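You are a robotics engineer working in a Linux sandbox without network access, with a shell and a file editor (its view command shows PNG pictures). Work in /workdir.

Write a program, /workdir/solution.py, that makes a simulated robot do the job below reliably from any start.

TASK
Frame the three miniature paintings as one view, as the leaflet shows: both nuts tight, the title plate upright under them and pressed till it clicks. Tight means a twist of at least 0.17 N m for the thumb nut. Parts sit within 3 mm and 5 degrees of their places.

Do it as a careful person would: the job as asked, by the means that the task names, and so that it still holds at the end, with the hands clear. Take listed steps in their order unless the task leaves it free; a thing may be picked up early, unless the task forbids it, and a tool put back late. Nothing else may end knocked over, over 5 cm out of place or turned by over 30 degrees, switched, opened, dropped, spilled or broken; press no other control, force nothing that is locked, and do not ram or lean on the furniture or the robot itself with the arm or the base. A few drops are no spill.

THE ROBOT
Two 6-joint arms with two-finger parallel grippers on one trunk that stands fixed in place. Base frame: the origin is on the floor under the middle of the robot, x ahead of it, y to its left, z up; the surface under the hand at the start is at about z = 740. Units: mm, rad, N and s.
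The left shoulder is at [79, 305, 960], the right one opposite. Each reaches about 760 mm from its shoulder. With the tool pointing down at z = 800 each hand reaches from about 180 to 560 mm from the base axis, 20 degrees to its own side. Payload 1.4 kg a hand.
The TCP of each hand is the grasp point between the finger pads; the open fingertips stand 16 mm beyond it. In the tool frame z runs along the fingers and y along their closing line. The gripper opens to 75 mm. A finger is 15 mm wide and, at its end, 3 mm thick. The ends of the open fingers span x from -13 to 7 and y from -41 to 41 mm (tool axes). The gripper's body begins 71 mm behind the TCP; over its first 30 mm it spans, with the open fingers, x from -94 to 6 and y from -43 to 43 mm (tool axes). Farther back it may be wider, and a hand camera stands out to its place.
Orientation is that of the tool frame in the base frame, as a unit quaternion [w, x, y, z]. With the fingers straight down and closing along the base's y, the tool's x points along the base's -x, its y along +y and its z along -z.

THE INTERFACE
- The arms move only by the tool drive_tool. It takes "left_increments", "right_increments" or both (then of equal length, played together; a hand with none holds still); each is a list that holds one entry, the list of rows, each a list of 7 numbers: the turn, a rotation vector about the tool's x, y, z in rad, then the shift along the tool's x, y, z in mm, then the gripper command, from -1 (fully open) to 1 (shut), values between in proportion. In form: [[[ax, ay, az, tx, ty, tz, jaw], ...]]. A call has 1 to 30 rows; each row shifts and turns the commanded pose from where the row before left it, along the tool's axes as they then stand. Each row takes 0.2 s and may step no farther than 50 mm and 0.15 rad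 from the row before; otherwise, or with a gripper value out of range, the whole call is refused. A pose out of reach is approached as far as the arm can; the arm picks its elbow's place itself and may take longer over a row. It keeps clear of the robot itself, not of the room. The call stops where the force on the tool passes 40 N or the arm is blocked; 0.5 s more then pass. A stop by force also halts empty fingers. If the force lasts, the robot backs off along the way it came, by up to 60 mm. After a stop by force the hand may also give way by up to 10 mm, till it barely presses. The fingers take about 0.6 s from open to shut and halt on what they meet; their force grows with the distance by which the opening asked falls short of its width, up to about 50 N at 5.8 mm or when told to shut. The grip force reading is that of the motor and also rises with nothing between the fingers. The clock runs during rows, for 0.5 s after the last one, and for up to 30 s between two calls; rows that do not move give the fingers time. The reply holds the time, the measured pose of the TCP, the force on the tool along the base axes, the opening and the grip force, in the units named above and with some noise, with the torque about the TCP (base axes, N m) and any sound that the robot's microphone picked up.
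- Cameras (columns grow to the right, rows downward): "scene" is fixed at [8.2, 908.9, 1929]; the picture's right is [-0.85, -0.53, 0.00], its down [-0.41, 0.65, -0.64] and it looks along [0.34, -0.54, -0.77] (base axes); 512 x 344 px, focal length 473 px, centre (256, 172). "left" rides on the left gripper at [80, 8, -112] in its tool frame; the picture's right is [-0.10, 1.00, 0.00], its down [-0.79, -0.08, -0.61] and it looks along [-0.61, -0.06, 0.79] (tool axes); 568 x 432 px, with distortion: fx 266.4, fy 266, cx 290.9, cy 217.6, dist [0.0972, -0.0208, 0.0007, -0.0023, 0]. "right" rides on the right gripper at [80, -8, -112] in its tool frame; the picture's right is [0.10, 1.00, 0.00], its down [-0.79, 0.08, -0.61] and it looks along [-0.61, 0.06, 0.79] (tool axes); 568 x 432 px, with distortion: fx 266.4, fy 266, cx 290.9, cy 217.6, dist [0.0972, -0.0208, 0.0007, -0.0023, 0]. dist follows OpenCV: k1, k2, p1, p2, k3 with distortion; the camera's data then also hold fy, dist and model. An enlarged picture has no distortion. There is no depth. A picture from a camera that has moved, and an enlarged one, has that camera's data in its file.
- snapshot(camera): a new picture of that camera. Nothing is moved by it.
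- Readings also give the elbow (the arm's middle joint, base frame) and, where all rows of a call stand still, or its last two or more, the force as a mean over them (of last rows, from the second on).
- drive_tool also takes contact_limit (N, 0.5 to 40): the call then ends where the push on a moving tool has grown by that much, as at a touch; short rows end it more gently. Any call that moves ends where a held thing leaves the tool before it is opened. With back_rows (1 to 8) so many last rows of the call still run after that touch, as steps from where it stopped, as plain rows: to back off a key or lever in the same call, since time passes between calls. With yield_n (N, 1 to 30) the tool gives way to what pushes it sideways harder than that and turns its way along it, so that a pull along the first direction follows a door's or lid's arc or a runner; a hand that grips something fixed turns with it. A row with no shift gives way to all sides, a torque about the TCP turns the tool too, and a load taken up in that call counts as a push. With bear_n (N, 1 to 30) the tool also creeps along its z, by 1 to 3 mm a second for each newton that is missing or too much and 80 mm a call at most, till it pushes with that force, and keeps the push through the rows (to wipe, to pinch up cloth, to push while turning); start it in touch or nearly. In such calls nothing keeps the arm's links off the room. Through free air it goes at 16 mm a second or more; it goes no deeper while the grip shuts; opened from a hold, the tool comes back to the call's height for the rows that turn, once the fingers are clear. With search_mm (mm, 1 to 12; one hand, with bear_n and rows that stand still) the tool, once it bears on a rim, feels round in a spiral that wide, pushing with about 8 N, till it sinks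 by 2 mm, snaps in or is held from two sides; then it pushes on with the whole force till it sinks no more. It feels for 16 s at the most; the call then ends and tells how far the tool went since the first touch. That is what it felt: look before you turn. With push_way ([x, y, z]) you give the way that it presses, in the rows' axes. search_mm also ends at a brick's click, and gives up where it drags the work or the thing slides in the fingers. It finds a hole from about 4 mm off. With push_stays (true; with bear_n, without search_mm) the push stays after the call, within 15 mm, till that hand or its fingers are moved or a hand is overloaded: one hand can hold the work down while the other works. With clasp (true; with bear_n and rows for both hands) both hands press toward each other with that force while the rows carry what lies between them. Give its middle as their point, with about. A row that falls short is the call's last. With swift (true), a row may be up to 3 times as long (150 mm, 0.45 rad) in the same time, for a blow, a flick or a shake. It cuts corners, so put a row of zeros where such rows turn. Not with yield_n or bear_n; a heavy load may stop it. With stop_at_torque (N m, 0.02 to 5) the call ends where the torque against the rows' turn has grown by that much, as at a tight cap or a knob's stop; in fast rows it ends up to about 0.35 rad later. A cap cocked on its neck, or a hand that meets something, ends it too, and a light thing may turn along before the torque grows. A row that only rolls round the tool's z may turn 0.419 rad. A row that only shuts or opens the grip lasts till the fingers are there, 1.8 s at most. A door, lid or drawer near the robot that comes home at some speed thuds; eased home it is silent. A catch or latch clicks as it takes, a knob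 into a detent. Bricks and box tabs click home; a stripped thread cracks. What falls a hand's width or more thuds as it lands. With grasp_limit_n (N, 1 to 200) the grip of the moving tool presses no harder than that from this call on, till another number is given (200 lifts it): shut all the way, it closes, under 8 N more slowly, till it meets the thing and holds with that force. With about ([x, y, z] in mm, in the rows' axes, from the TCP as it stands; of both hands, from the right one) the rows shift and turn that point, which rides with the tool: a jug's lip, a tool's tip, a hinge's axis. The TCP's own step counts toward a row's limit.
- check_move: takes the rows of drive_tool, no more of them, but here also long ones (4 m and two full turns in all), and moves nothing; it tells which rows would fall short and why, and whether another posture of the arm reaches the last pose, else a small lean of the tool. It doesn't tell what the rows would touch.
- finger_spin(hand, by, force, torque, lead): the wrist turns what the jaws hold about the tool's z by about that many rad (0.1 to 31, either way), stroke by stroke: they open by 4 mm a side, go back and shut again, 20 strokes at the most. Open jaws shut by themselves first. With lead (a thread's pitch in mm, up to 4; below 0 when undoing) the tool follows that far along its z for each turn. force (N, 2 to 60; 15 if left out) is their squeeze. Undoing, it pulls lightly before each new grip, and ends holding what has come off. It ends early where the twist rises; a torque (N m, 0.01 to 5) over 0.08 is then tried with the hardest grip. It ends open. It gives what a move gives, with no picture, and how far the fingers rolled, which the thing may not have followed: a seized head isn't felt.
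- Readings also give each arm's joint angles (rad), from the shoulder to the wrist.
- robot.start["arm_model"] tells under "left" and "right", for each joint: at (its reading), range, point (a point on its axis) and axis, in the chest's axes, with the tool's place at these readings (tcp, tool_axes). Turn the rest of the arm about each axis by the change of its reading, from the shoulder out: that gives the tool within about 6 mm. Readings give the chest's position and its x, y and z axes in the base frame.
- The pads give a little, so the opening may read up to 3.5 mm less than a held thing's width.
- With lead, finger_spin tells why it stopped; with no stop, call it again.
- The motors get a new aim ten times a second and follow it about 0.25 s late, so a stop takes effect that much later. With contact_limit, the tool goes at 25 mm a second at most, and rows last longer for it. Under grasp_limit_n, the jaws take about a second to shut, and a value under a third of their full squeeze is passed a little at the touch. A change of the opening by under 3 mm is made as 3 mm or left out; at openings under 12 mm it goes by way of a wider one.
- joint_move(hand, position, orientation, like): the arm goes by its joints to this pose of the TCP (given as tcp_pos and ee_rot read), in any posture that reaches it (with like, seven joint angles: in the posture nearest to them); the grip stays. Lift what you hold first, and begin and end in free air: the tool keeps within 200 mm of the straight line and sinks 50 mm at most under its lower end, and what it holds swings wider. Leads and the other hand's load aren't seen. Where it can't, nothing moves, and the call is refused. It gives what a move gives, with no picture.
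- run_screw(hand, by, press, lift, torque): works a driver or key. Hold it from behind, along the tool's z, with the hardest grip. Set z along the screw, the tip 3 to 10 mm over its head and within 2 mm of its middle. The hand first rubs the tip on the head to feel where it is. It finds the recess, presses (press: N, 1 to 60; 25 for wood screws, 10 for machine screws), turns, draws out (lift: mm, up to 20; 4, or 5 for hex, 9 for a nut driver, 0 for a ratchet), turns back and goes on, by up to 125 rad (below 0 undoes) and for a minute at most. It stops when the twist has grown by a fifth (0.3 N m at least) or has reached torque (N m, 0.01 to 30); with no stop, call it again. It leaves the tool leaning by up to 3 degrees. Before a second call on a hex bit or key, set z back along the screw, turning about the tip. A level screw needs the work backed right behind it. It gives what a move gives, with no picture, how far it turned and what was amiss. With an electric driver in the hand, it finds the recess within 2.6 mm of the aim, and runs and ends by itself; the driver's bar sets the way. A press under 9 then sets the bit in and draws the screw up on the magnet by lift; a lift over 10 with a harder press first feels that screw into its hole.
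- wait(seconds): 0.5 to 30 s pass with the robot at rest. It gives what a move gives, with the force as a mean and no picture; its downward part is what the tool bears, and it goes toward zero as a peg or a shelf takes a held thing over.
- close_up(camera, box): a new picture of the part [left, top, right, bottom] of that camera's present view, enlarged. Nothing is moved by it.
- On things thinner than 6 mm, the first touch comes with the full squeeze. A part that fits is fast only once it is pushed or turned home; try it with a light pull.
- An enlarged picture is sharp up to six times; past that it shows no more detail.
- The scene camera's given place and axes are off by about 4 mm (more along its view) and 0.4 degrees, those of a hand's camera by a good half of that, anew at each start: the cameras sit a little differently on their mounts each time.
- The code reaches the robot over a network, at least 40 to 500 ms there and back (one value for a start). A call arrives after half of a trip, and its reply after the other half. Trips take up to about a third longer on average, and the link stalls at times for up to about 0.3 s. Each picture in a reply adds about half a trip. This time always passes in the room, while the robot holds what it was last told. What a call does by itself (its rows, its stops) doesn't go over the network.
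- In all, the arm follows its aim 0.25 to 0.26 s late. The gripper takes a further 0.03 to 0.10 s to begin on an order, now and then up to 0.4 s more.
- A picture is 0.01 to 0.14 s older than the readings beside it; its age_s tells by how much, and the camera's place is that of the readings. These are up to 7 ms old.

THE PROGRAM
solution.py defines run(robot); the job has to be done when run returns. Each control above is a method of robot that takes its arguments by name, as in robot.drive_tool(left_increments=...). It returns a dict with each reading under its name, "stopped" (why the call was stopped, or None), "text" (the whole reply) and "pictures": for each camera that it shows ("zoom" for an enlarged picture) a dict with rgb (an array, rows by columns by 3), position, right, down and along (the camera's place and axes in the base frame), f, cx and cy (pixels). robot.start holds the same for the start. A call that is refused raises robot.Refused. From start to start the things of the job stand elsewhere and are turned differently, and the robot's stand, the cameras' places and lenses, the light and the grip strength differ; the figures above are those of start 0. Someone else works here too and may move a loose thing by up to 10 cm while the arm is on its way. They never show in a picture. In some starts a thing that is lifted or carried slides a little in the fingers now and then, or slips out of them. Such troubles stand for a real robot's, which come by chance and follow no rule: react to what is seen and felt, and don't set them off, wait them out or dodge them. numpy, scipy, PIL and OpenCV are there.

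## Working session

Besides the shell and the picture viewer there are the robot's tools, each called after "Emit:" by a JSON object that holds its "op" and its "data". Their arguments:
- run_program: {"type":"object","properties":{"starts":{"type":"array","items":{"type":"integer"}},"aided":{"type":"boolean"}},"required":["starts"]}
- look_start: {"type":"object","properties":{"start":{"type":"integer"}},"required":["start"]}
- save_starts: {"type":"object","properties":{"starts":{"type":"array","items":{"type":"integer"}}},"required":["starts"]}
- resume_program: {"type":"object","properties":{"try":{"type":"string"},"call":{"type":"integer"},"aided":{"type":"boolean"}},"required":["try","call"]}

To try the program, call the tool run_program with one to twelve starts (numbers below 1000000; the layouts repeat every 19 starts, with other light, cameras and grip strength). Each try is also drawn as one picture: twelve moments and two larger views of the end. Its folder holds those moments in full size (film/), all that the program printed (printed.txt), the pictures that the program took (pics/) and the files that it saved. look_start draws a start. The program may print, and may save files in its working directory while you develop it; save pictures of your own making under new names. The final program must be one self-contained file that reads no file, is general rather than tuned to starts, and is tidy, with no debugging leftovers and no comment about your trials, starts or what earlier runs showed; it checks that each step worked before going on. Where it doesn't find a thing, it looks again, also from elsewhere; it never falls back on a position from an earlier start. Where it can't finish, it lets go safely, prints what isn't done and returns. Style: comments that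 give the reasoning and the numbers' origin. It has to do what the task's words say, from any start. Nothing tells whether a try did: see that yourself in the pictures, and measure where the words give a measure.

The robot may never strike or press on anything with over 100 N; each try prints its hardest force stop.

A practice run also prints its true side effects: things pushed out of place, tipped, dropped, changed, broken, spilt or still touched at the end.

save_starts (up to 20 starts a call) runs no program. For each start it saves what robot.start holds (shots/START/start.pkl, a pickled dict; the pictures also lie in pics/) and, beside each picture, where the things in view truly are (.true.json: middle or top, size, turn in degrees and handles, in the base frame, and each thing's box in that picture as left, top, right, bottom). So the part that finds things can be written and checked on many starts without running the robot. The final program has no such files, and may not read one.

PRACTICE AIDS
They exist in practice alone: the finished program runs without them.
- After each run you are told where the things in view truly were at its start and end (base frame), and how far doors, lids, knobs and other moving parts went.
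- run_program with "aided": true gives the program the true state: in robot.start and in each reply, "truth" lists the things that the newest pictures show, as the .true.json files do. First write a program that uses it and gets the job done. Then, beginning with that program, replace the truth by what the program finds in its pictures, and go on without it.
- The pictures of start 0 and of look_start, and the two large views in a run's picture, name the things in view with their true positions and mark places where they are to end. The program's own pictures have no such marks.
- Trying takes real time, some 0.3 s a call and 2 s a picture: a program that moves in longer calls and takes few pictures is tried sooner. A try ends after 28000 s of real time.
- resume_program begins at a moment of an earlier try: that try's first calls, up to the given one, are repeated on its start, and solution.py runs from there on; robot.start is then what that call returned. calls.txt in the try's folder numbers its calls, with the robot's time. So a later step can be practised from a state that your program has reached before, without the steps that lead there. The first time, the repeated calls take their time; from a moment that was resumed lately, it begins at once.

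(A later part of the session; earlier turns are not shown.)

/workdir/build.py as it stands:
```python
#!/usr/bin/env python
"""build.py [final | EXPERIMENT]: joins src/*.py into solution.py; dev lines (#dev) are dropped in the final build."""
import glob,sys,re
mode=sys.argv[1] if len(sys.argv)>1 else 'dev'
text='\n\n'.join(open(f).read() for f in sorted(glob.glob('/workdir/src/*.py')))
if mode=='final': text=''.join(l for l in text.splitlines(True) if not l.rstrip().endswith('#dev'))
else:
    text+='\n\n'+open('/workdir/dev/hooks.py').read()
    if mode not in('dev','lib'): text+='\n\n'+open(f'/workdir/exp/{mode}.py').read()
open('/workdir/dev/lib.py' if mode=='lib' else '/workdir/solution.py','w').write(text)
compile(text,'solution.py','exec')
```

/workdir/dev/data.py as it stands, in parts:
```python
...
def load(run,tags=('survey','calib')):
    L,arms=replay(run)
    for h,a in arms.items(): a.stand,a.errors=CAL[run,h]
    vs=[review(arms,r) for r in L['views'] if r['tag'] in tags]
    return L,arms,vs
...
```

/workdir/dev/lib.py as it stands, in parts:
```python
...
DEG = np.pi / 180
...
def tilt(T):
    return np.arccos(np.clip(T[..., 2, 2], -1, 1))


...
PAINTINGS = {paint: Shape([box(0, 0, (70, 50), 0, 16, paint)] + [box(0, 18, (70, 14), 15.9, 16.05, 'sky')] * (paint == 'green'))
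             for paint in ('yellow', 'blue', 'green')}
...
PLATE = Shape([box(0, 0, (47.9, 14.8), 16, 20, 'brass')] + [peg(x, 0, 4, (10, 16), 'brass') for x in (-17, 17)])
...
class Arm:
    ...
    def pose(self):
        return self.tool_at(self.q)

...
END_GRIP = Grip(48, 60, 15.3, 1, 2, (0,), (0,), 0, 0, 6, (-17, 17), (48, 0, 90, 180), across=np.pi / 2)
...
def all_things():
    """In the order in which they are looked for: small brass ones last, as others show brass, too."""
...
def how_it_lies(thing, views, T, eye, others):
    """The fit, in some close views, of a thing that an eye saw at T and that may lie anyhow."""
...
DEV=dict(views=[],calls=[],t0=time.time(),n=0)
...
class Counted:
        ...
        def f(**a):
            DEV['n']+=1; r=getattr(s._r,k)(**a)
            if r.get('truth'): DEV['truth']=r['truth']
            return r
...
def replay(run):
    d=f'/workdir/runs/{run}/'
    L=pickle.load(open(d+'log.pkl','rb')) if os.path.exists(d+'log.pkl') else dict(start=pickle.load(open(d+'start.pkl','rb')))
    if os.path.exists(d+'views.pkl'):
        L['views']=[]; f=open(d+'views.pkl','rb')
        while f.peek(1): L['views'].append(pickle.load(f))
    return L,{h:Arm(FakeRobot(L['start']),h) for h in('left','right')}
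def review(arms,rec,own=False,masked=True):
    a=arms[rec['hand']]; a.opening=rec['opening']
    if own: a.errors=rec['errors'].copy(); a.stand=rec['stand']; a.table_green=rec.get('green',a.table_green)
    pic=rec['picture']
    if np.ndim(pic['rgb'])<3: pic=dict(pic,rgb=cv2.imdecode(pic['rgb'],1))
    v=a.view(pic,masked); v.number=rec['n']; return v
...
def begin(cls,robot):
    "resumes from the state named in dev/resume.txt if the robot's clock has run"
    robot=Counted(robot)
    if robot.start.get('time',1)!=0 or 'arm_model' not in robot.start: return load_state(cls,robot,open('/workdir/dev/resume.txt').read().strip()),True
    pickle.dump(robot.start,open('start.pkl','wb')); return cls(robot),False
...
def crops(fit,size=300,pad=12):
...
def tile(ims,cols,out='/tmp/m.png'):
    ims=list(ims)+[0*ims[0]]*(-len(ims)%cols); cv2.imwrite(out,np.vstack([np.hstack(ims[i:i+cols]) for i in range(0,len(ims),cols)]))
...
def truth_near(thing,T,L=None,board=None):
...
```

```bash
cd /workdir; cat src/h_plan.py
```

```text
# ---------------------------------------------------------------------------------------------
# Planning: where to grip, with which arm, and where to set a thing down in between.

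def hand_points(opening):
    """Points on the hand, in the tool's frame, and the distance that each is to keep."""
    table, points = np.array(FINGER[::-1], float), []
    for z in 16, 9, 2, -6, -18, -31, -45, -64:
        back, front, inner, outer = (np.interp(z, table[:, 0], table[:, k]) for k in range(1, 5))
        points += [(x, side * (opening / 2 + y), z, 1 + (16 - z) / 16) for x in np.linspace(back, front, 3 + (z < 0))
                   for y in (inner, outer)[z > -10:] for side in (-1, 1)]
    points += [(x, y, z, 8) for x in (-94, -60, -26, 7) for y in (-43, 0, 43) for z in (-70, -101)]
    points += [(x, y, z, 12) for x, z in ((64, -124), (97, -99), (111, -117), (78, -143)) for y in (-29, 0, 29)]  # the camera
    points += [(40, 0, -125, 26), (-44, 0, -135, 46), (-44, 0, -190, 46)]  # its bracket and the wrist
    return np.array(points)[:, :3], np.array(points)[:, 3]


def skin(shape):
    """Points on a shape's lower and upper edges, no more than 12 mm apart."""
    low, high = shape.low, shape.high
    x, y, z = grid(np.linspace(low[0], high[0], int((high[0] - low[0]) / 12) + 2),
                   np.linspace(low[1], high[1], int((high[1] - low[1]) / 12) + 2), (low[2], high[2]))
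    return np.stack([x, y, z], -1)


def clearance(points, keep, bodies, table=True):
    """For each set of points (sets, n, 3): the least of their distances from anything, less `keep`.
    It is exact up to 40 mm."""
    keep = np.broadcast_to(keep, points.shape[:-1])
    gaps = np.minimum(points[..., 2] - keep if table else np.full(keep.shape, 40.0), 40)
    for shape, T in bodies:
        corners = apply(T, shape.corners)
        reach = (keep + 40)[..., None]
        near = ((points > corners.min(0) - reach) & (points < corners.max(0) + reach)).all(-1)
        for middle, half in shape.blocks if near.any() else ():
            out = abs(apply(inv(T @ middle), points[near])) - half
            gaps[near] = np.minimum(gaps[near], length(np.maximum(out, 0)) + np.minimum(out.max(-1), 0) - keep[near])
    return gaps.min(-1)


def hand_clearance(tools, opening, bodies, table=True):
    points, keep = hand_points(opening)
    return clearance(apply(tools, points), keep, bodies, table)


def strain(arm, tools):
    """A cost that grows as tool poses, and those 25 mm above them, come near the arm's limits."""
    room = np.minimum(arm.room(tools), arm.room(shift(z=25) @ tools))
    return np.where(room > 4, 3 * np.exp(-np.maximum(room - 4, 0) / 10), np.inf)


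def ease(arm, tools, opening, bodies):
    """The cost of coming down on each of these tool poses, infinite where that cannot be done.
    The arm is soft, so a fingertip may come down on something in the last 3 mm."""
    cost = strain(arm, tools)
    can = np.isfinite(cost)
    if can.any():
        gap = np.min([hand_clearance(shift(z=z) @ tools[can], opening, bodies) for z in (3, 20)], axis=0)
        cost[can] += np.where(gap > 0, 0.5 * np.exp(-np.maximum(gap, 0) / 2), np.inf)
    return cost


def grasps(thing, final):
    """Tool poses in a thing's frame, closing along its y, and what each costs. Lean is about the
    closing line, camera down if above 0; cant is about the thing's x, and gives a shallower bite.
    A final grasp is one fit for the assembly."""
    grip = thing.grip
    spots = grip.final_spots if final else grip.spots
    spin, x, lean, cant = grid(np.arange(grip.spins) * 2 * np.pi / grip.spins, spots, np.arange(-40, 56, 5) * DEG,
                               np.unique(np.linspace(-1, 1, 7) * grip.cant) * DEG)
    G = turn(2, spin + grip.across) @ shift(x) @ turn(0, cant) @ turn(1, -lean) @ DOWN @ inv(PAD)
    tips = [(x, side * (grip.open / 2 + FINGER[0][4]), 16) for x in FINGER[0][1:3] for side in (-1, 1)]
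    # At the greatest cant the lower fingertip is pressed on the table, along which it then closes.
    G[:, 2, 3] += grip.floor - (grip.floor + 1.8) * abs(cant) / max(grip.cant * DEG, 1e-9) - apply(G, tips)[..., 2].min(-1)
    bite = thing.shape.high[2] - apply(G, [(1, side * grip.width / 2, 16) for side in (-1, 1)])[..., 2].max(-1)
    cost = (lean / 0.7) ** 2 + abs(cant) * grip.width / 2 + ((x - spots[0]) / 70) ** 2
    good = bite > grip.bite
    return G[good], cost[good] * (1.0 if final else 0.6)


def fallen_grasps(thing):
    """The like for a thing that lies anyhow: they close along whichever of its axes is about level."""
    grip = thing.grip
    spin, over, x, lean = grid(np.arange(grip.spins) * 2 * np.pi / grip.spins, (0, np.pi / 2)[:1 + (grip.cant > 20)], grip.spots,
                               np.arange(-40, 51, 5) * DEG)
    frames = shift(*thing.shape.centre) @ shift(x) @ turn(0, over) @ turn(2, spin + grip.across)
    up = (thing.pose @ frames)[:, 2, :3]
    frames = frames @ turn(1, np.arctan2(up[:, 0], up[:, 2]))
    G = turn(1, -lean) @ DOWN @ inv(PAD)
    # The pads go to its middle, or as low as the table lets them. On a rail they stay 2 mm higher,
    # so that its edge comes down first when it is tipped.
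    under = apply(inv(frames), thing.shape.points)[..., 2].min(1)
    G[:, 2, 3] += np.maximum(under - 0.5 - apply(G, [(x, 0, 16) for x in FINGER[0][1:3]])[..., 2].min(1), 2 * thing.slim)
    cost = 0.6 * (lean / 0.7) ** 2 + (x / 70) ** 2 + 3 * abs(up[:, 1])
    level = abs(up[:, 1]) < 0.75
    return (frames @ G)[level], cost[level]


def squared(thing, G):
    """Grasps once the squeeze has rolled the thing flat against the pads, about the top edge that
    the higher finger meets."""
    cant = np.arcsin(G[..., 2, 1].clip(-1, 1)) * np.sign(G[..., 1, 1])
    cant *= (abs(cant) > 1e-6) & (abs(cant) < (thing.grip.cant + 1) * DEG)
    edge = shift(0, np.sign(cant) * thing.grip.width / 2, thing.shape.high[2])
    G = edge @ turn(0, -cant) @ inv(edge) @ G
    G[..., 1, 3] *= cant == 0
    return G


def tipped(thing, G, angles):
    """Poses on the table, at the origin, of a thing held by a grasp and tipped by these angles."""
    axis = np.eye(3)[0] if thing.slim else unit(G[:3, 1] * [1, 1, 0])
    poses = twist(np.multiply.outer(angles, np.r_[0, 0, 0, axis]))
    poses[..., 2, 3] = -apply(poses, thing.shape.points)[..., 2].min(-1)
    return poses


def laying(thing, G, wanted):
    """The cost and the pose of setting a thing down as near to a wanted tilt as the hand can get to the table.
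    From 35 degrees off, a rail or a nut falls the rest of the way; from farther off it takes another move."""
    off = np.arange(-180, 180, 3) * DEG
    poses = tipped(thing, G, wanted + off)
    cost = np.where(hand_clearance(shift(z=3) @ poses @ G, thing.grip.width + 4, ()) > 0.3, 4 * off ** 2, np.inf)
    return cost.min(), poses[cost.argmin()]


def strokes(arm, nut, bodies):
    """For each lean of the hand, the longest clockwise stroke that an arm can give a nut on its stud:
    the cost, the grasp, the nut's pose at the stroke's start, and the angle."""
    G, cost = grasps(nut, True)
    plain = G[:, 1, 1] > 0.9999
    step = 6 * DEG
    poses = nut.goal @ shift(z=THREAD / 2) @ turn(2, -step * np.arange(120))
    found = []
    for grasp, lean_cost in zip(G[plain], cost[plain]):
        tools = poses @ grasp
        free = np.isfinite(ease(arm, tools, nut.grip.open, bodies)) & (arm.room(tools) > 10)
        run, longest, end = 0, 0, 0
        for k in range(len(free)):
            run = (run + 1) * free[k]
            longest, end = max((longest, end), (run, k))
        if longest > 8:
            span = (longest - 1) * step
            found.append((4 / span + lean_cost, grasp, poses[end - longest + 1], span))
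    return sorted(found, key=lambda v: v[0])


def endings(arm, thing, held, bodies):
    """For each way of holding a thing: the cost of putting it in, and the pose in which it is put.
    A hand that closes along the line of its reach gets out farther by tipping the thing."""
    grip = thing.grip
    share = np.linspace(-1, 1, 9) if grip.roll else np.zeros(1)
    roll, foot = share * grip.roll * DEG, shift(z=2 + 10 * (grip is PLATE_GRIP))
    rolled = shift(z=abs(np.sin(roll)) * grip.width / 2) @ foot @ turn(0, roll) @ inv(foot)
    goals = (thing.goal @ thing.alike[:, None] @ rolled).reshape(-1, 4, 4)
    cost = np.tile(abs(share) + 5 * share ** 2, len(thing.alike))[:, None] + np.array([ease(arm, goal @ held, grip.open, bodies) for goal in goals])
    return cost.min(0), goals[cost.argmin(0)]


def final_grasps(arm, thing, bodies):
    """The ways for an arm to put a thing in: arrays of costs, grasps and the thing's poses."""
    if thing.shape is NUT:  # it has to be given its first turn before it is let go
        spins = turn(2, np.arange(thing.grip.spins) * 2 * np.pi / thing.grip.spins)
        found = [(np.full(len(spins), cost), spins @ grasp, start @ shift(z=THREAD / 2) @ inv(spins))
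                 for cost, grasp, start, _ in strokes(arm, thing, bodies)]
        return [np.concatenate(v) for v in zip(*found)] or [np.zeros(0), np.zeros((0, 4, 4)), np.zeros((0, 4, 4))]
    G, cost = grasps(thing, True)
    putting, goals = endings(arm, thing, squared(thing, G), bodies)
    return cost + putting, G, goals


# An arm takes a thing by a grasp, at the cost `taking`, and sets it down at a pose.
Move = namedtuple('Move', 'cost taking arm grasp to final', defaults=(np.inf, np.inf, None, None, None, False))


def plan(arms, thing, bodies, holder=None):
    """The next move for a thing: straight into the frame, or to a spot on the table from which
    an arm can take it there more easily. It has no arm if the thing cannot be gripped.
    A thing that an arm holds already is given such a spot."""
    best, first, last = Move(), [], []
    fallen = thing.grip is END_GRIP or tilt(thing.pose) > 0.4

    def taking(arm, G):
        return ease(arm, thing.pose @ G, thing.grip.open, bodies + [(thing.shape, thing.pose)]) + thing.grudge(arm, thing.pose @ G)

    for arm in arms:
        putting, G, goals = final_grasps(arm, thing, bodies)
        can = np.isfinite(putting)
        if can.any():
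            putting, G, goals = putting[can] + thing.grudge(arm, goals[can] @ G[can]), G[can], goals[can]
            last += [(putting[k], arm, G[k]) for k in np.argsort(putting)[:16 * thing.grip.spins:thing.grip.spins]]
            total = putting + taking(arm, G)
            k = total.argmin()
            if not holder and total[k] < best.cost:
                best = Move(total[k], total[k] - putting[k], arm, G[k], goals[k], True)
        if not holder and thing.grip is not PLATE_GRIP:  # the plate goes straight from its rest to its place
            G, cost = fallen_grasps(thing) if fallen else grasps(thing, False)
            cost += taking(arm, G)
            first += [(cost[k], arm, G[k]) for k in np.argsort(cost)[np.s_[:] if fallen else np.s_[:120:4]] if np.isfinite(cost[k])]
    first = [(0, holder, holder.load[1])] if holder else first
    for wanted in np.unique(np.array([-1, 1]) * thing.grip.lays[0] * DEG):
        downs = [(cost, arm, G, *laying(thing, squared(thing, G), wanted)) for cost, arm, G in first]
        ups = [(cost, arm, tipped(thing, G, wanted) @ G) for cost, arm, G in last]
        ups = [up for up in ups if hand_clearance(shift(z=3) @ up[2], thing.grip.open, ()) > 0]
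        best = stage(thing, [(cost + more, arm, G, lay) for cost, arm, G, more, lay in downs], ups, bodies, best)
    return best


def stage(thing, first, last, bodies, best):
    """The move to the spot that suits one of the first grasps and one of the last, if that beats `best`.
    Both are lists of costs, arms and grasps; each of the first comes with the pose in which it sets the thing down."""
    first = sorted(first, key=lambda v: v[0])[:40]
    downs = [(cost, arm, lay @ squared(thing, G)) for cost, arm, G, lay in first]
    last = sorted(last, key=lambda v: v[0])[:24] or [(cost + 10, arm, G) for cost, arm, G in downs]
    detour = 2.5
    if not first or best.cost < first[0][0] + last[0][0] + detour + 0.5:
        return best
    x, y, angle = grid(np.arange(-480, 481, 30), np.arange(-290, 60, 25), np.arange(0, 2 * np.pi, np.pi / 9))
    spots = shift(x, y) @ turn(2, angle)
    gap = clearance(apply(spots, skin(thing.shape)), 0, bodies, table=False)
    spots, cost = spots[gap > 14], detour + np.exp((14 - gap[gap > 14]) / 10)
    cost += length(spots[:, :3, 3] - thing.pose[:3, 3]) / 2000
    legs = downs, last
    costs = [np.array([c + strain(arm, spots @ G) for c, arm, G in options]) for options in legs]
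    cost += costs[0].min(0) + costs[1].min(0)
    order = np.argsort(cost)
    order = order[cost[order] < best.cost][:3000]
    for some in np.split(order, range(300, len(order), 300)) if len(order) else ():
        for options, table in zip(legs, costs):
            tools = spots[some] @ np.array([G for _, _, G in options])[table[:, some].argmin(0)]
            cost[some[hand_clearance(shift(z=3) @ tools, thing.grip.open + 6, bodies, table=False) < 0.3]] = np.inf
        k = some[cost[some].argmin()]
        if np.isfinite(cost[k]):
            *taking, lay = first[costs[0][:, k].argmin()]
            return Move(cost[k], *taking, spots[k] @ lay)
    return best


def hooks(thing, side, bearing):
    """Tool poses, in a thing's frame, with the shut fingertips just over its edge at this side
    (an angle) and the hand leaning toward `bearing`; and what each costs."""
    top = thing.shape.high[2]
    across = abs(np.sin(side)) > 0.5 or thing.shape is NUT
    half, spots = (thing.shape.high[1], thing.grip.spots) if across else (thing.shape.high[0], (0,))
    x, over, aside, lean, roll = grid(spots, (11, 8, 5), np.array([0, -20, 20]) * DEG, np.arange(20, 71, 5) * DEG,
                                      np.array([0, -40, 40, -60, 60, -75, 75, -90, 90, -105, 105]) * DEG)
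    R = turn(2, bearing - side + aside) @ turn(1, -lean) @ turn(2, roll) @ DOWN
    edges = np.array([[(row[k], sign * row[4], row[0]) for k in (1, 2) for sign in (-1, 1)] for row in FINGER[:2]])
    points = apply(R, np.linspace(*edges, 15).reshape(-1, 3))
    points -= np.take_along_axis(points, points[..., 2:].argmin(1)[:, None], 1)  # from the lowest corner on
    resting = np.where(points[..., 0] + over[:, None] < 0, top - points[..., 2], 3).max(1)
    R = shift(*-apply(R, edges[0].mean(0)).T) @ R
    corners = apply(R, edges[0])
    corner = np.take_along_axis(corners, corners[..., 2:].argmin(1)[:, None], 1)[:, 0]
    tools = turn(2, side) @ shift(half + over - corner[:, 0], x - corner[:, 1] / 2, resting - corner[:, 2]) @ R
    depth = top - resting
    cost = 6 / np.maximum(depth, 0.1) + (x / 60) ** 2 + (11 - over) / 6 + abs(aside)
    return tools[depth > 1], cost[depth > 1]


def plan_drag(arms, thing, bodies):
    """For a thing too far off to grip: how to hook it and where to draw it. The fingers' backs
    are no grippier than the table, so pressing on its top would not do."""
    best = Move()
    G, grasp_cost = grasps(thing, False)
    G, grasp_cost = G[grasp_cost < 1.5], grasp_cost[grasp_cost < 1.5]
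    at_first = clearance(apply(thing.pose[None], skin(thing.shape)), 0, bodies, False)[0]
    for arm in arms:
        foot = apply(inv(thing.pose), arm.base[:3, 3])
        bearing = np.arctan2(-foot[1], -foot[0])
        sides = bearing + np.array([0, -0.6, 0.6]) if thing.shape is NUT else np.arange(4) * np.pi / 2
        for side in sides[np.cos(sides - bearing) > 0.3]:
            tools, cost = hooks(thing, side, bearing)
            cost += ease(arm, thing.pose @ tools, 0, bodies + [(thing.shape, shift(z=-8) @ thing.pose)])
            if not np.isfinite(cost).any():
                continue
            off, far = grid(np.arange(-30, 31, 15) * DEG, np.arange(30, 170, 12))
            way = heading(thing.pose) + side + off
            ends = shift(-far * np.cos(way), -far * np.sin(way)) @ thing.pose
            gap = np.minimum.accumulate(clearance(apply(ends, skin(thing.shape)), 0, bodies, False).reshape(5, -1), 1).ravel()
            then = np.array([min((grasp_cost + strain(a, end @ G)).min() for a in arms) for end in ends])
            then = np.minimum(then, length(ends[:, :2, 3] - arm.base[:2, 3]) / 40) + far / 100 + 2 * abs(off) + 2 * np.exp(-gap / 8)
            then[gap < min(at_first - 1, 5)] = np.inf
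            for total, i, k in sorted((cost[i] + then[k], i, k) for i in np.argsort(cost)[:12] for k in np.argsort(then)[:12]):
                if total >= best.cost:
                    break
                sweep = shift(*(np.linspace(0.1, 1, 10)[:, None] * (ends[k] - thing.pose)[:3, 3]).T) @ thing.pose @ tools[i]
                if np.isfinite(strain(arm, sweep)).all() and hand_clearance(sweep, 0, bodies).min() > 0:
                    best = Move(total, total, arm, tools[i], ends[k])
    return best


def route(arm, goal, bodies):
    """Joint readings that lead to a tool pose clear of everything, with a level load kept level; or None."""
    q = np.array([arm.q, arm.joints(goal)])
    frames = arm.tool_at(np.linspace(*q, int(abs(q[1] - q[0]).max() / 0.06) + 3))
    points, keep = hand_points(max(arm.opening, arm.jaw))
    grasp = np.eye(4)
    if arm.load:
        thing, grasp = arm.load
        extra = apply(inv(grasp), skin(thing.shape))
        points, keep = np.vstack([points, extra]), np.r_[keep, np.full(len(extra), 2.0)]
        frames = frames @ inv(grasp)
        if tilt(frames[[0, -1]]).max() < 0.6:
            frames[1:-1, :3, :3] = turn(2, heading(frames[1:-1]))[:, :3, :3]
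    frames[:, 2, 3] = np.linspace(frames[0, 2, 3], frames[-1, 2, 3], len(frames))
    tools = frames[[0] * 6 + list(range(len(frames))) + [-1] * 6] @ grasp
    share = np.r_[np.arange(6) / 6, np.ones(len(frames)), np.arange(6)[::-1] / 6][:, None]
    inward = unit((arm.base[:3, 3] - tools[:, :3, 3]) * [1, 1, 0])
    # Detours rise, or draw in toward the arm's foot, before they travel; low ones come first, as a load may slip out.
    best, best_path = -6, None
    for lift, pull in sorted(itertools.product((0, 20, 45, 80, 130), (0, 40, 90, 150, 220)), key=lambda v: 2.5 * v[0] + v[1]):
        path = arm.joints(arm.within_reach(shift(*(share * (lift * UP + pull * inward)).T) @ tools))
        path[[0, -1]] = q
        places = apply(arm.tool_at(path), points)
        gap = clearance(places, keep, bodies)
        way = np.r_[0, np.cumsum(length(np.diff(places, axis=0)).max(1))]
        spare = (gap - np.minimum(np.minimum(gap[0] + way / 8, gap[-1] + (way[-1] - way) / 8) - 2, 12)).min()
        if spare > best and abs(np.diff(path, axis=0)).max() < 0.6:
            best, best_path = spare, path
            if spare >= 0:
                break
    say('route', lift, pull, '%.1f' % best)  #dev
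    return best_path


def vantage(arm, points, bodies, rolls=(0, -45, 45, -90, 90), unlike=()):
    """The tool pose from which the arm's camera sees these points best, and at a good angle to
    some other views; or None."""
    middle = points.mean(0)
    out = middle - arm.base[:3, 3]
    lean, roll, row, far = grid(np.arange(-20, 51, 10) * DEG, np.array(rolls) * DEG, (-0.45, -0.25, 0), (150, 190, 240, 300, 380))
    R = turn(2, np.arctan2(out[1], out[0])) @ turn(1, -lean) @ turn(2, roll) @ DOWN
    seen = apply(R @ arm.camera_in_tool() @ shift(0, row * far, far), (0, 0, 0))
    tools = shift(*(middle - seen).T) @ R
    cameras = tools @ arm.camera_in_tool()
    ray = cameras[:, None, :3, 3] - points
    shown = arm.lens.shows(arm.lens.pixels(apply(inv(cameras), points)))
    worth = (shown * np.sqrt(np.maximum(ray[..., 2], 0)) / length(ray)).mean(1) * shown.mean(1) ** 2
    for view in unlike:
        worth *= np.minimum(length(np.cross(unit(ray.mean(1)), unit(view.pose[:3, 3] - middle))), 0.8) ** 2
    worth *= (arm.room(tools) > 10) & (hand_clearance(tools, 75, bodies) > 20)
    return tools[worth.argmax()] if worth.max() > 0 else None
```

```bash
cd /workdir; cat src/e_arm.py; nproc; free -g; ls runs | tail -8; cat dev/todo.txt
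```

```text
# ---------------------------------------------------------------------------------------------
# An arm, with a model of how its readings differ from the truth. The world frame is the
# board's: its origin on the table under the board's middle, x to the right, y away from the robot.

TABLE_HEIGHT = 740.0
OFFSETS, SAG, FOOT, MOUNT = slice(0, 6), slice(6, 12), slice(12, 18), slice(18, 24)
# Expected size of the errors. The joints' zero points are off, most at the wrist; joints sag
# (rad per N m); the foot's place is free, as the board defines the frame; the camera sits off.
ERROR_MEAN = np.r_[np.zeros(6), np.array([0, 0.03, 0.03, 0.3, 0.55, 0]) * DEG, np.zeros(12)]
ERROR_SPREAD = np.r_[np.array([0.3, 0.8, 0.8, 3, 3, 3]) * DEG, np.array([1e-3, 0.06, 0.06, 0.25, 0.3, 1e-3]) * DEG,
                     50, 50, 25, 0.3 * DEG, 0.9 * DEG, 5 * DEG, 2.4, 2.4, 2.4, [0.25 * DEG] * 3]
UNEXPLAINED = np.diag([0.5] * 3 + [0.12 * DEG] * 3) ** 2  # what such a model leaves over, at the tool


class Arm:
    def __init__(self, robot, name):
        self.robot, self.name = robot, name
        start = robot.start
        model = start['arm_model'][name]
        chest = np.array(start['chest position']).round()
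        self.foot = shift(*(chest + np.r_[model['point'][0][:2], model['point'][1][2]]))
        self.outward = np.sign(self.foot[1, 3])
        self.heard_snap = False
        self.take(start)
        self.aim = self.foot @ forward(self.q)  # the commanded pose, from which the rows count
        self.jaw = 75.0
        self.bias = np.zeros(6)  # what the joints are told beyond their aim, against friction and sag
        self.load = None  # the thing in the fingers and the grasp, as last seen
        self.taken = None  # the grasp as it was at first: with the thing squared by the pads, and without
        self.table_green = None  # the table's hue in this arm's camera
        self.mount = inv(self.aim) @ View(start['pictures'][name]).pose
        self.forget()
        self.lens = self.view(start['pictures'][name])  # the plain view, with the open fingers masked
        self.parked = False

    # ----- readings and the error model

    def forget(self):
        self.stand = turn(2, np.pi / 2) @ shift(-500, 0, -TABLE_HEIGHT) @ self.foot  # until the board is found
        self.errors = ERROR_MEAN.copy()
        self.prior_mean, self.prior_info = ERROR_MEAN.copy(), np.diag(ERROR_SPREAD ** -2)
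        self.sightings = []

    def take(self, reply):
        a, s = reply[self.name + '_joint angles'], -self.outward
        self.q = np.array([s * a[0], a[1], a[3], a[4], s * (np.pi / 2 - a[5]), -s * a[6]])
        self.opening = reply[self.name + '_opening']
        self.reply = reply
        self.heard_snap |= bool(re.search('heard.*(snap|click)', reply.get('text', '')))

    def tool_at(self, q, errors=None):
        e = self.errors if errors is None else errors
        return self.stand @ twist(e[FOOT]) @ forward(q + e[OFFSETS] + e[SAG] * weight_torques(q))

    def camera_in_tool(self, errors=None):
        return twist((self.errors if errors is None else errors)[MOUNT]) @ self.mount

    @property
    def pose(self):
        return self.tool_at(self.q)

    @property
    def base(self):
        return self.stand @ twist(self.errors[FOOT])

    def joints(self, T):
        """The readings at which the tool is truly at T, or as near as the joints allow."""
        true = inverse(inv(self.base) @ T)[0]
        q = true - self.errors[OFFSETS] - self.errors[SAG] * weight_torques(true)
        q[..., 2] = np.maximum(q[..., 2], FOREARM_BEND + 0.03)  # a straight elbow is singular
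        return np.clip(q, JOINT_LOW, JOINT_HIGH)

    def room(self, T):
        """How far poses are from the arm's limits: mm of stretch, a degree of a joint counting as 2."""
        q, stretch = inverse(inv(self.base) @ T)
        margin = np.minimum(*[np.minimum(v - JOINT_LOW, JOINT_HIGH - v) for v in (q, q - self.errors[OFFSETS])])
        return np.minimum(stretch, 2 * margin.min(-1) / DEG)

    def learn(self, view, fit, pivot):
        """Takes in a fit of the board, which truly lies at the origin, and refits the model."""
        info = np.linalg.inv(np.linalg.inv(fit.info + 1e-4 * np.eye(6)) + UNEXPLAINED)
        self.sightings.append((view.q, inv(fit.pose) @ view.pose, inv(view.pose) @ pivot, np.linalg.cholesky(info)))
        q, cameras, pivots, roots = (np.array(v) for v in zip(*self.sightings))

        def misfit(e):
            off = untwist(inv(cameras @ pivots) @ self.tool_at(q, e) @ self.camera_in_tool(e) @ pivots)
            return np.einsum('nij,ni->nj', roots, off)

        for turn_number in range(4):
            r = misfit(self.errors)
            J = np.stack([misfit(self.errors + d) - r for d in np.diag(ERROR_SPREAD * 1e-4)], -1) / (ERROR_SPREAD * 1e-4)
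            # From the second round on, a sighting that disagrees with the rest counts for little.
            trust = 1 / (1 + (turn_number > 0) * (r * r).sum(1) / 30)
            self.errors = self.errors - np.linalg.solve(
                np.einsum('n,nia,nib->ab', trust, J, J) + self.prior_info,
                np.einsum('n,nia,ni->a', trust, J, r) + self.prior_info @ (self.errors - self.prior_mean))
        self.misfit = length(misfit(self.errors))

    def fit_fingers(self, view):
        """Measures how the camera sits on the gripper from where the open fingers show."""
        fingers, tool = Shape([Solid(h, 'finger') for h in finger_hulls(view.opening)[:4]]), self.tool_at(view.q)
        fits = [refine([view], fingers, tool, ERROR_SPREAD[MOUNT], start=guess, reaches=(10, 6, 4, 3))
                for guess in search(view, fingers, tool, planar(9, 0.5), keep=2, blur=3)]
        fit = max(fits, key=lambda f: f.score, default=Fit(tool))
        show_fit(fit, 'fingers')  #dev
        if fit.score < 0.25:
            return False
        self.errors[MOUNT] = self.prior_mean[MOUNT] = untwist(inv(fit.pose) @ tool)
        known = np.linalg.inv(fit.info + self.prior_info[MOUNT, MOUNT]) + np.diag([0.4] * 3 + [0] * 3) ** 2
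        self.prior_info[MOUNT, MOUNT] = np.linalg.inv(known)
        return True

    # ----- pictures

    def place(self, view):
        view.pose = self.tool_at(view.q) @ self.camera_in_tool()
        return view

    def view(self, picture, masked=True):
        view = View(picture, self)
        self.q = view.q = inverse(inv(self.foot) @ view.pose @ inv(self.mount))[0]
        view.opening = self.opening
        if masked:
            to_camera = inv(self.camera_in_tool())
            view.hide([apply(to_camera, h) for h in finger_hulls(self.opening) + [GRIPPER_BODY]], 2 + view.f / 90)
        note_view(view)  #dev
        return self.place(view)

    def snapshot(self):
        return self.view(self.robot.snapshot(camera=self.name)['pictures'][self.name])

    def close_up(self, points, most=4.0, masked=True):
        """An enlarged picture of the part of the view that holds these points."""
        size = np.array([self.lens.width, self.lens.height], float)
        uv = np.clip(self.lens.pixels(apply(inv(self.pose @ self.camera_in_tool()), points)), 0, size)
        half = size / 2 * np.clip(((np.ptp(uv, axis=0) + 24) / size).max(), 1 / most, 0.8)
        middle = np.clip((uv.min(0) + uv.max(0)) / 2, half, size - half)
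        reply = self.robot.close_up(camera=self.name, box=np.r_[middle - half, middle + half].tolist())
        return self.view(reply['pictures']['zoom'], masked)

    # ----- motion

    def send(self, aims, jaws=None, **options):
        """Drives through commanded poses, one to a row. Returns why it stopped early, or None."""
        jaws = np.full(len(aims), self.jaw) if jaws is None else jaws
        self.parked = False
        aims = np.concatenate([[self.aim], aims])
        steps = untwist(inv(aims[:-1]) @ aims[1:])
        size = np.maximum(length(steps[:, :3]) / 49, length(steps[:, 3:]) / 0.147)  # in a row's limits
        counts = (size / (3 if options.get('swift') else 1) + 1).astype(int)
        aims = np.concatenate([a @ twist(np.arange(1, n + 1)[:, None] / n * step) for a, step, n in zip(aims, steps, counts)])
        jaws = np.repeat(jaws, counts)
        for i in range(0, len(aims), 30):
            part = aims[i:i + 30]
            steps = untwist(inv(np.concatenate([[self.aim], part[:-1]])) @ part)
            rows = np.c_[steps[:, 3:], steps[:, :3], 1 - np.clip(jaws[i:i + 30], 0, 75) / 37.5]
            self.take(self.robot.drive_tool(**{self.name + '_increments': [rows.tolist()]}, **options))
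            self.aim, self.jaw = part[-1], jaws[i:i + 30][-1]
            note_call(self, rows, options)  #dev
            short = re.search(r'out of reach.*short by ([\d.]+) mm', self.reply['text'])
            trouble = self.reply['stopped'] or (short and float(short[1]) > 4 and short[0])
            if trouble:  # the next rows then count from where the arm got to
                self.aim, self.bias = self.foot @ forward(self.q), np.zeros(6)
                return trouble
        return None

    def follow(self, path, speed=40.0, jaw=None, rest=0, **options):
        """Drives through a list of joint readings, `speed` mm a row at most, easing in and out."""
        path = np.vstack([inverse(inv(self.foot) @ self.aim)[0], path])
        path = np.vstack([np.linspace(a, b, int(abs(b - a).max() / 0.03) + 1, endpoint=False)
                          for a, b in zip(path, path[1:])] + [path[-1]])
        poses = forward(path)
        steps = untwist(inv(poses[:-1]) @ poses[1:])
        # 350 mm to the radian keeps a row's turn under the limit of 0.15 rad at any speed used.
        way = np.r_[0, np.cumsum(np.maximum(length(steps[:, :3]), 350 * length(steps[:, 3:])) + 1e-9)]
        count = int(way[-1] / speed + 0.999) + 2 * (way[-1] > speed)
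        pace = np.minimum(np.minimum(np.arange(count) + 1, count - np.arange(count)), 3) if count else np.ones(1)
        marks = np.r_[np.cumsum(pace) / pace.sum() * way[-1], [way[-1]] * rest]
        aims = self.foot @ forward(np.stack([np.interp(marks, way, v) for v in path.T], -1))
        return self.send(aims, None if jaw is None else np.full(len(aims), float(jaw)), **options)

    @property
    def target(self):
        """The true pose that the arm was last sent to."""
        return self.tool_at(inverse(inv(self.foot) @ self.aim)[0] - self.bias)

    def within_reach(self, T):
        """Poses that are too far out, drawn in toward the arm's foot."""
        for _ in range(2):
            short = np.maximum(3 - inverse(inv(self.base) @ T)[1], 0)
            way = unit((self.base[:3, 3] - T[..., :3, 3]) * [1, 1, 0]) * short[..., None]
            T = shift(way[..., 0], way[..., 1]) @ T
        return T

    def glide(self, *poses, speed=12.0, **options):
        """Moves in straight lines through true poses."""
        path = [a @ twist(np.linspace(0, 1, 9)[1:, None] * untwist(inv(a) @ b)) for a, b in zip((self.target,) + poses, poses)]
        return self.follow(self.joints(np.concatenate(path)) + self.bias, speed, **options)

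    def steer(self, poses, **options):
        """Drives through true poses, one to a row."""
        return self.send(self.foot @ forward(self.joints(poses.reshape(-1, 4, 4)) + self.bias), **options)

    def miss(self, T, points):
        """How far points of the tool are from where they are at T: the most sideways, and each in height."""
        off = apply(self.pose, points) - apply(T, points)
        return length(off[:, :2]).max(), off[:, 2]

    def height(self, T):
        """How much higher the pads are than at T."""
        return self.miss(T, [PAD[:3, 3]])[1][0]

    def miss_by(self, change):
        return length((forward(self.q + change) - forward(self.q))[:3, 3])

    def arrive(self, T, within, points=((0, 0, 10),), tries=4):
        """Comes down to T until these points of the tool are within so much, sideways and in height.
        Joints stick and then jump, so small nudges do not work. Coming down anew each time, they
        trail alike each time, and a further descent has none of them to turn round."""
        for attempt in range(tries):
            if self.glide(shift(z=10) @ T, T, speed=5):
                return False
            aside, up = self.miss(T, points)
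            say('arrive', (apply(self.pose, points) - apply(T, points)).mean(0), '%.1f' % aside)  #dev
            if aside < within[0] and abs(up.mean()) < within[1]:
                return True
            if attempt + 1 < tries:
                self.bias = self.bias + (0.7 if attempt else 1) * (self.joints(T) - self.q)
                self.bias /= max(abs(self.bias).max() / (6 * DEG), self.miss_by(self.bias) / 14, 1)  # in case it is blocked
        return False

    def push(self, T, force, point=(0, 0, 10), sway=0.0):
        """Pushes straight down with a point of a tool that is held up at T. Merely aiming lower
        would push outward, too, by half as much and more, and that jams.
        With a sway (mm) the hand circles and turns to and fro meanwhile, to feel for an opening.
        The soft arm drags a part along only while it presses lightly, so the push grows from nothing."""
        q = self.joints(T)
        lean = force_torques(q, point, self.base[:3, :3].T @ -UP * force) / STIFFNESS
        path = [q + lean / 2]
        if sway:
            angle, pads = np.arange(26) * 2 * np.pi / 7, shift(*apply(T, point))
            circle = shift(sway * np.cos(angle), sway * np.sin(angle)) @ pads @ turn(2, sway / 200 * np.sin(1.4 * angle)) @ inv(pads) @ T
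            path = self.joints(circle) + np.linspace(0, 1, len(angle))[:, None] * lean
        return self.send(self.foot @ forward(np.vstack([path, q + lean, q + lean]) + self.bias))

    def relax(self):
        """Stops pushing, so that the hand stays where it is when it lets go."""
        self.follow([self.q + self.bias / 2])

    def grip(self, opening, **options):
        """Opens or shuts the fingers; a row that does only this lasts until they are there."""
        self.send(self.aim[None], np.array([float(opening)]), **options)
2
               total        used        free      shared  buff/cache   available
Mem:               3           0           3           0           0           3
Swap:              0           0           0
031_start48
031_start49
031_start50
031_start56
034_start100
034_start101
034_start102
034_start103
{100:[('left nut',1,2,'take')],101:[('plate',0,2,'take')],102:[('left rail',1,2,'take')],103:[('plain rail',1,'put'),('blue painting',0,'take')]}
```

```bash
cd /workdir; ls runs/034_start100/fits | grep lie; grep -n "LIE\|likely\|DROP\|RESULT\|RECOVERED\|PLAN\|held\|gripped" runs/034_start100/log.txt | cut -c1-220
```

```text
055_lie_left_nut.jpg
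077_lie_left_nut.jpg
081_lie_left_nut.jpg
085_lie_left_nut.jpg
108_lie_left_nut.jpg
113_lie_left_nut.jpg
117_lie_left_nut.jpg
143_lie_left_nut.jpg
55: 124 #42 PLAN left nut None
63: 161 #51 likely 0.83 [-412.3 179.0 0.0 | 0.0 0.0 0.0]
66: 177 #55 LIE left nut 0.63 [-411.2 178.2 0.6 | 0.1 -0.2 -1.8] tilt 0 TRUE [ 0.  1. -1.] yaw 165.0 tilt 0 19.5(1.15,0) 19.2(1.15,0) 7.0(1.15,44) 7.0(1.15,44) 6.8(1.15,44)
68: 178 #55 PLAN left nut ('left', True, '3.2', '[1.6 -6.1 19.9 | 180.0 45.0 -75.0]', '[-140.0 0.0 40.8 | 0.0 0.0 33.0]')
73: 193 #61 gripped left nut 22.7 [-0.05 -0.47 -1.35]
74: 198 #63 held 0.72 102 0 [-0.4 2.4 -1.9 | -0.1 -0.2 0.0]
77: 218 #66 DROP left nut 1 thing [-436.2 -168.7 69.0 | -59.0 -12.9 -92.1]
78: 221 #68 RESULT left nut 1 ok
81: 230 #73 likely 0.70 [-397.1 -170.2 0.0 | 0.0 0.0 0.0]
84: 244 #77 LIE left nut 0.50 [-398.8 -169.4 1.2 | -0.0 0.3 -2.4] tilt 0 TRUE [ 1.  1. -1.] yaw 133.0 tilt 180 15.2(1.15,0) 14.9(1.15,0) 8.5(1.15,90) 8.4(1.15,90) 8.4(1.15,90)
85: 244 #77 likely 0.21 [-167.1 -5.2 0.0 | 0.0 0.0 0.0]
88: 274 #81 LIE left nut 0.38 [-163.3 -22.1 12.9 | 90.3 -0.0 -0.7] tilt 90 TRUE [-266.   39.   -6.] yaw -13.0 tilt 0 7.2(1.08,91) 7.0(1.08,91) 6.1(1.08,46) 5.6(1.15,90) 5.4(1.00,7)
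89: 274 #81 likely 0.17 [-262.1 -65.2 0.0 | 0.0 0.0 0.0]
92: 310 #85 LIE left nut 0.49 [-282.3 -80.1 16.1 | 70.8 -10.2 3.5] tilt 71 TRUE [-116.  -81.  -11.] yaw 133.0 tilt 180 8.0(1.00,77) 8.0(1.00,73) 6.5(1.00,68) 6.4(1.00,95) 5.7(1.08,90)
94: 325 #87 likely 0.69 [-399.6 -167.7 0.0 | 0.0 0.0 0.0]
96: 325 #87 PLAN left nut ('left', True, '2.2', '[-2.9 -1.7 21.0 | -180.0 25.0 -150.0]', '[-140.0 0.0 40.8 | 0.0 0.0 96.0]')
101: 335 #93 gripped left nut 22.3 [ 0.48 -0.89  0.68]
102: 339 #95 held 0.49 75 0 [-1.8 -0.9 0.1 | 1.4 -2.7 -0.1]
105: 358 #97 DROP left nut 2 table [-163.1 -223.3 69.8 | -66.7 57.8 86.2]
106: 360 #99 RESULT left nut 2 ok
109: 368 #104 likely 0.82 [-193.2 -209.8 0.0 | 0.0 0.0 0.0]
112: 379 #108 LIE left nut 0.54 [-196.1 -211.1 1.1 | 0.1 -0.1 0.2] tilt 0 TRUE [ 2.  0. -1.] yaw -128.0 tilt 0 16.4(1.15,0) 16.0(1.15,1) 8.3(1.15,90) 8.3(1.15,90) 8.1(1.15,88)
113: 379 #108 likely 0.14 [-13.2 -84.8 0.0 | 0.0 0.0 0.0]
117: 407 #113 LIE left nut 0.44 [5.7 -81.3 22.4 | 108.3 -34.5 169.0] tilt 105 TRUE [-200. -136.  -14.] yaw -128.0 tilt 0 6.8(1.00,105) 6.4(1.00,72) 6.4(1.00,72) 6.3(1.00,104) 6.2(1.00,72)
118: 407 #113 likely 0.14 [-43.2 -84.8 0.0 | 0.0 0.0 0.0]
121: 438 #117 LIE left nut 0.27 [-37.5 -82.8 11.5 | 90.0 -0.0 0.4] tilt 90 TRUE [-157. -121.   -5.] yaw -128.0 tilt 0 6.5(1.15,90) 6.1(1.08,90) 6.0(1.15,90) 5.3(1.00,93) 5.2(1.00,50)
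124: 465 #120 likely 0.75 [-195.7 -212.3 0.0 | 0.0 0.0 0.0]
125: 465 #120 likely 0.15 [164.3 -109.8 0.0 | 0.0 0.0 0.0]
127: 465 #120 PLAN left nut ('left', True, '2.2', '[-3.3 0.0 21.0 | 180.0 25.0 180.0]', '[-140.0 0.0 40.8 | 0.0 0.0 126.0]')
132: 478 #126 gripped left nut 22.3 [-0.29 -0.08 -0.94]
133: 483 #128 held 0.68 100 0 [-1.2 -0.1 -0.1 | -0.3 0.2 0.1]
135: 494 #130 held 0.64 93 0 [-1.4 -0.0 -0.1 | 0.0 -0.1 0.0]
138: 495 #131 RECOVERED left nut TRUE [ 3.  -3.  26.2] yaw -99.0 tilt 0
142: 515 #139 likely 0.72 [-146.0 -138.3 0.0 | 0.0 0.0 0.0]
145: 527 #143 LIE left nut 0.66 [-147.5 -140.1 -0.0 | -0.7 0.1 1.2] tilt 1 TRUE [ 0.  1. -0.] yaw -115.0 tilt 0 21.6(1.15,1) 21.0(1.15,1) 11.4(1.15,44) 11.3(1.15,44) 11.1(1.15,44)
146: 527 #143 likely 0.23 [-163.5 -18.3 0.0 | 0.0 0.0 0.0]
147: 527 #143 likely 0.21 [-148.5 -158.3 0.0 | 0.0 0.0 0.0]
149: 527 #143 RESULT left nut take ok
```

View /workdir/runs/034_start100/fits/077_lie_left_nut.jpg

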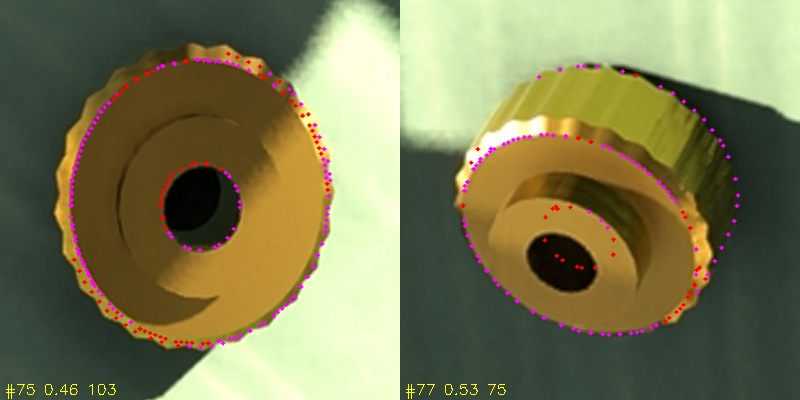

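```bash
cd /workdir; cat > dev/bf.py <<'E'
"offline finder benchmark: bf.py RUNGLOB [name filter] [numbers]"
import sys,glob,os,time; sys.path.insert(0,'/workdir/dev')
from lib import *
import lib
shapes={k:v for k,v in vars(lib).items() if isinstance(v,Shape)}; shapes.update({'P'+k:v for k,v in PAINTINGS.items()})
flt=sys.argv[2] if len(sys.argv)>2 else ''; nums=[int(x) for x in sys.argv[3].split(',')] if len(sys.argv)>3 else None
ims=[]
for d in sorted(glob.glob('/workdir/runs/'+sys.argv[1])):
    if not os.path.exists(d+'/exams.pkl'): continue
    run=os.path.basename(d); L,arms=replay(run); V={v['n']:v for v in L['views']}; f=open(d+'/exams.pkl','rb')
    while f.peek(1):
        e=pickle.load(f)
        if flt not in e['thing'] or (nums and e['n'] not in nums) or not e['views']: continue
        t=all_things()[e['thing']]; t.shape=shapes[e['shape']]
        if t.shape is PLATE: t.grip,t.size,t.colours=END_GRIP,(48,14),('brass',)
        views=[review(arms,V[n],True) for n in e['views']]; others=[(shapes[s],M) for s,M in e['others']]
        DEV['tries']=[]; t0=time.time(); fit=how_it_lies(t,views,e['T'],e['eye'],others)
        if fit.pose is None: print(run,e['n'],'none'); continue
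        print(run,e['n'],t.name,'%.2f %.0f'%(fit.score,fit.support),'tilt %.0f z %.0f'%(tilt(fit.pose)/DEG,fit.pose[2,3]),truth_near(t,fit.pose,e['truth'],e['board']),'|',' '.join('%.1f(%.0f)'%(w,tilt(f[0].pose)/DEG) for w,k,f in sorted(DEV['tries'],key=lambda v:-v[0])[:6]),'%.0fs'%(time.time()-t0),flush=True)
        ims+=[im for f_ in fit.fits for im in crops(f_,300,25)]
if ims: tile(ims,min(len(ims),6))
E
export OMP_NUM_THREADS=1 OPENBLAS_NUM_THREADS=1; ./build.py lib; ./py dev/bf.py '034_*'
```

```text
034_start100 55 left nut 0.63 0 tilt 0 z 1 TRUE [ 0.  1. -1.] yaw 165.0 tilt 0 | 19.5(0) 19.2(0) 7.0(44) 7.0(44) 6.8(44) 6.5(90) 4s
034_start100 77 left nut 0.50 0 tilt 0 z 1 TRUE [ 1.  1. -1.] yaw 133.0 tilt 180 | 15.2(0) 14.9(0) 8.5(90) 8.4(90) 8.4(90) 7.3(44) 4s
034_start100 81 left nut 0.38 0 tilt 90 z 13 TRUE [-266.   39.   -6.] yaw -13.0 tilt 0 | 7.2(91) 7.0(91) 6.1(46) 5.6(90) 5.4(7) 5.1(74) 15s
034_start100 85 left nut 0.49 0 tilt 71 z 16 TRUE [-116.  -81.  -11.] yaw 133.0 tilt 180 | 8.0(77) 8.0(73) 6.5(68) 6.4(95) 5.7(90) 4.9(92) 14s
034_start100 108 left nut 0.54 0 tilt 0 z 1 TRUE [ 2.  0. -1.] yaw -128.0 tilt 0 | 16.4(0) 16.0(1) 8.3(90) 8.3(90) 8.1(88) 8.1(88) 4s
034_start100 113 left nut 0.44 0 tilt 105 z 22 TRUE [-200. -136.  -14.] yaw -128.0 tilt 0 | 6.8(105) 6.4(72) 6.4(72) 6.3(104) 6.2(72) 4.9(92) 15s
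034_start100 117 left nut 0.27 0 tilt 90 z 12 TRUE [-157. -121.   -5.] yaw -128.0 tilt 0 | 6.5(90) 6.1(90) 6.0(90) 5.3(93) 5.2(50) 5.0(92) 16s
034_start100 143 left nut 0.66 0 tilt 1 z -0 TRUE [ 0.  1. -0.] yaw -115.0 tilt 0 | 21.6(1) 21.0(1) 11.4(44) 11.3(44) 11.1(44) 11.1(44) 4s
034_start101 65 plate 0.85 0 tilt 17 z -5 TRUE [1. 1. 1.] yaw -115.0 tilt 15 | 16.6(17) 16.5(18) 16.4(18) 16.0(16) 15.6(17) 15.5(164) 12s
034_start101 87 plate 0.77 0 tilt 180 z 33 TRUE [-1. -1.  2.] yaw 86.0 tilt 180 | 16.1(179) 16.1(179) 15.0(178) 15.0(179) 14.8(178) 14.7(178) 10s
034_start101 112 plate 0.54 0 tilt 88 z 5 TRUE [0. 0. 1.] yaw 100.0 tilt 90 | 15.0(90) 14.7(91) 13.6(90) 13.1(89) 9.9(0) 9.7(0) 2s
034_start101 116 plate 0.54 0 tilt 91 z 7 TRUE [-0.  0.  1.] yaw 100.0 tilt 90 | 13.9(90) 11.2(90) 10.3(90) 9.9(90) 8.6(180) 8.5(180) 2s
034_start101 120 plate 0.08 0 tilt 90 z 7 TRUE [ 16. -16.  -0.] yaw 100.0 tilt 90 | 1.9(90) 1.7(48) 1.6(90) 1.6(48) 1.4(90) 1.3(48) 2s
034_start101 146 plate 0.86 0 tilt 1 z -12 TRUE [0. 1. 2.] yaw -81.0 tilt 0 | 20.9(1) 20.8(1) 20.8(0) 20.8(0) 18.7(180) 18.6(180) 2s
034_start101 168 plate 0.75 0 tilt 179 z 19 TRUE [-1.  1.  1.] yaw -79.0 tilt 180 | 17.3(179) 17.2(180) 17.2(179) 17.1(180) 11.4(0) 11.3(0) 2s
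034_start102 66 left rail 0.63 0 tilt 2 z 20 TRUE [ 1. -0.  3.] yaw 153.0 tilt 0 | 19.4(1) 19.3(1) 19.0(1) 19.0(1) 18.2(5) 18.2(6) 12s
034_start102 90 left rail 0.13 0 tilt 0 z 0 TRUE [ -8. -56.  -0.] yaw -97.0 tilt 0 | 4.4(0) 4.4(0) 4.2(180) 4.0(180) 3.7(180) 2.8(0) 2s
034_start102 94 left rail 0.17 0 tilt 6 z -3 TRUE [  -3. -106.    3.] yaw -97.0 tilt 0 | 5.1(6) 5.0(5) 4.9(5) 4.8(5) 4.7(14) 4.6(1) 13s
034_start102 98 left rail 0.06 0 tilt 0 z 0 TRUE [-10. -52.  -0.] yaw -97.0 tilt 0 | 2.1(0) 1.9(0) 1.6(0) 1.5(0) 1.3(90) 1.2(90) 2s
034_start102 104 left rail 0.56 0 tilt 0 z -1 TRUE [2. 0. 1.] yaw -97.0 tilt 0 | 21.3(0) 21.2(0) 21.0(0) 20.9(0) 11.0(180) 10.8(180) 2s
034_start102 143 left rail 0.65 0 tilt 0 z -1 TRUE [-0. -1.  1.] yaw 160.0 tilt 0 | 22.1(0) 22.1(0) 22.0(0) 21.9(0) 13.4(180) 13.4(180) 2s
034_start103 82 plain rail 0.49 0 tilt 89 z 28 TRUE [-2.  0.  3.] yaw 152.0 tilt 83 | 15.8(89) 15.3(84) 15.2(84) 15.2(84) 15.2(84) 14.4(84) 13s
034_start103 87 plain rail 0.18 0 tilt 172 z 72 TRUE [-23.  26. -31.] yaw 152.0 tilt 83 | 5.2(175) 4.3(13) 4.3(173) 4.1(180) 3.8(90) 3.5(10) 13s
034_start103 91 plain rail 0.42 0 tilt 169 z 43 TRUE [-62.  36.  -3.] yaw 152.0 tilt 83 | 9.5(166) 8.1(163) 5.4(53) 4.8(178) 4.7(149) 4.1(100) 13s
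034_start103 118 plain rail 0.70 0 tilt 90 z 11 TRUE [-0.  1. -0.] yaw 140.0 tilt 90 | 20.4(90) 20.3(90) 17.2(90) 16.8(90) 13.0(180) 12.9(180) 2s
034_start103 143 plain rail 0.62 0 tilt 0 z -0 TRUE [0. 1. 0.] yaw -41.0 tilt 0 | 20.2(0) 20.2(0) 20.2(0) 20.0(0) 16.2(180) 16.1(180) 2s
034_start103 207 blue painting 0.70 0 tilt 0 z -1 TRUE [-1.  1.  1.] yaw 3.0 tilt 0 | 19.7(0) 19.7(0) 19.6(0) 19.5(0) 1s
034_start103 230 blue painting 0.73 0 tilt 0 z 1 TRUE [-2.  1. -1.] yaw 0.0 tilt 0 | 20.8(0) 20.6(0) 20.5(0) 20.4(0) 1s
```

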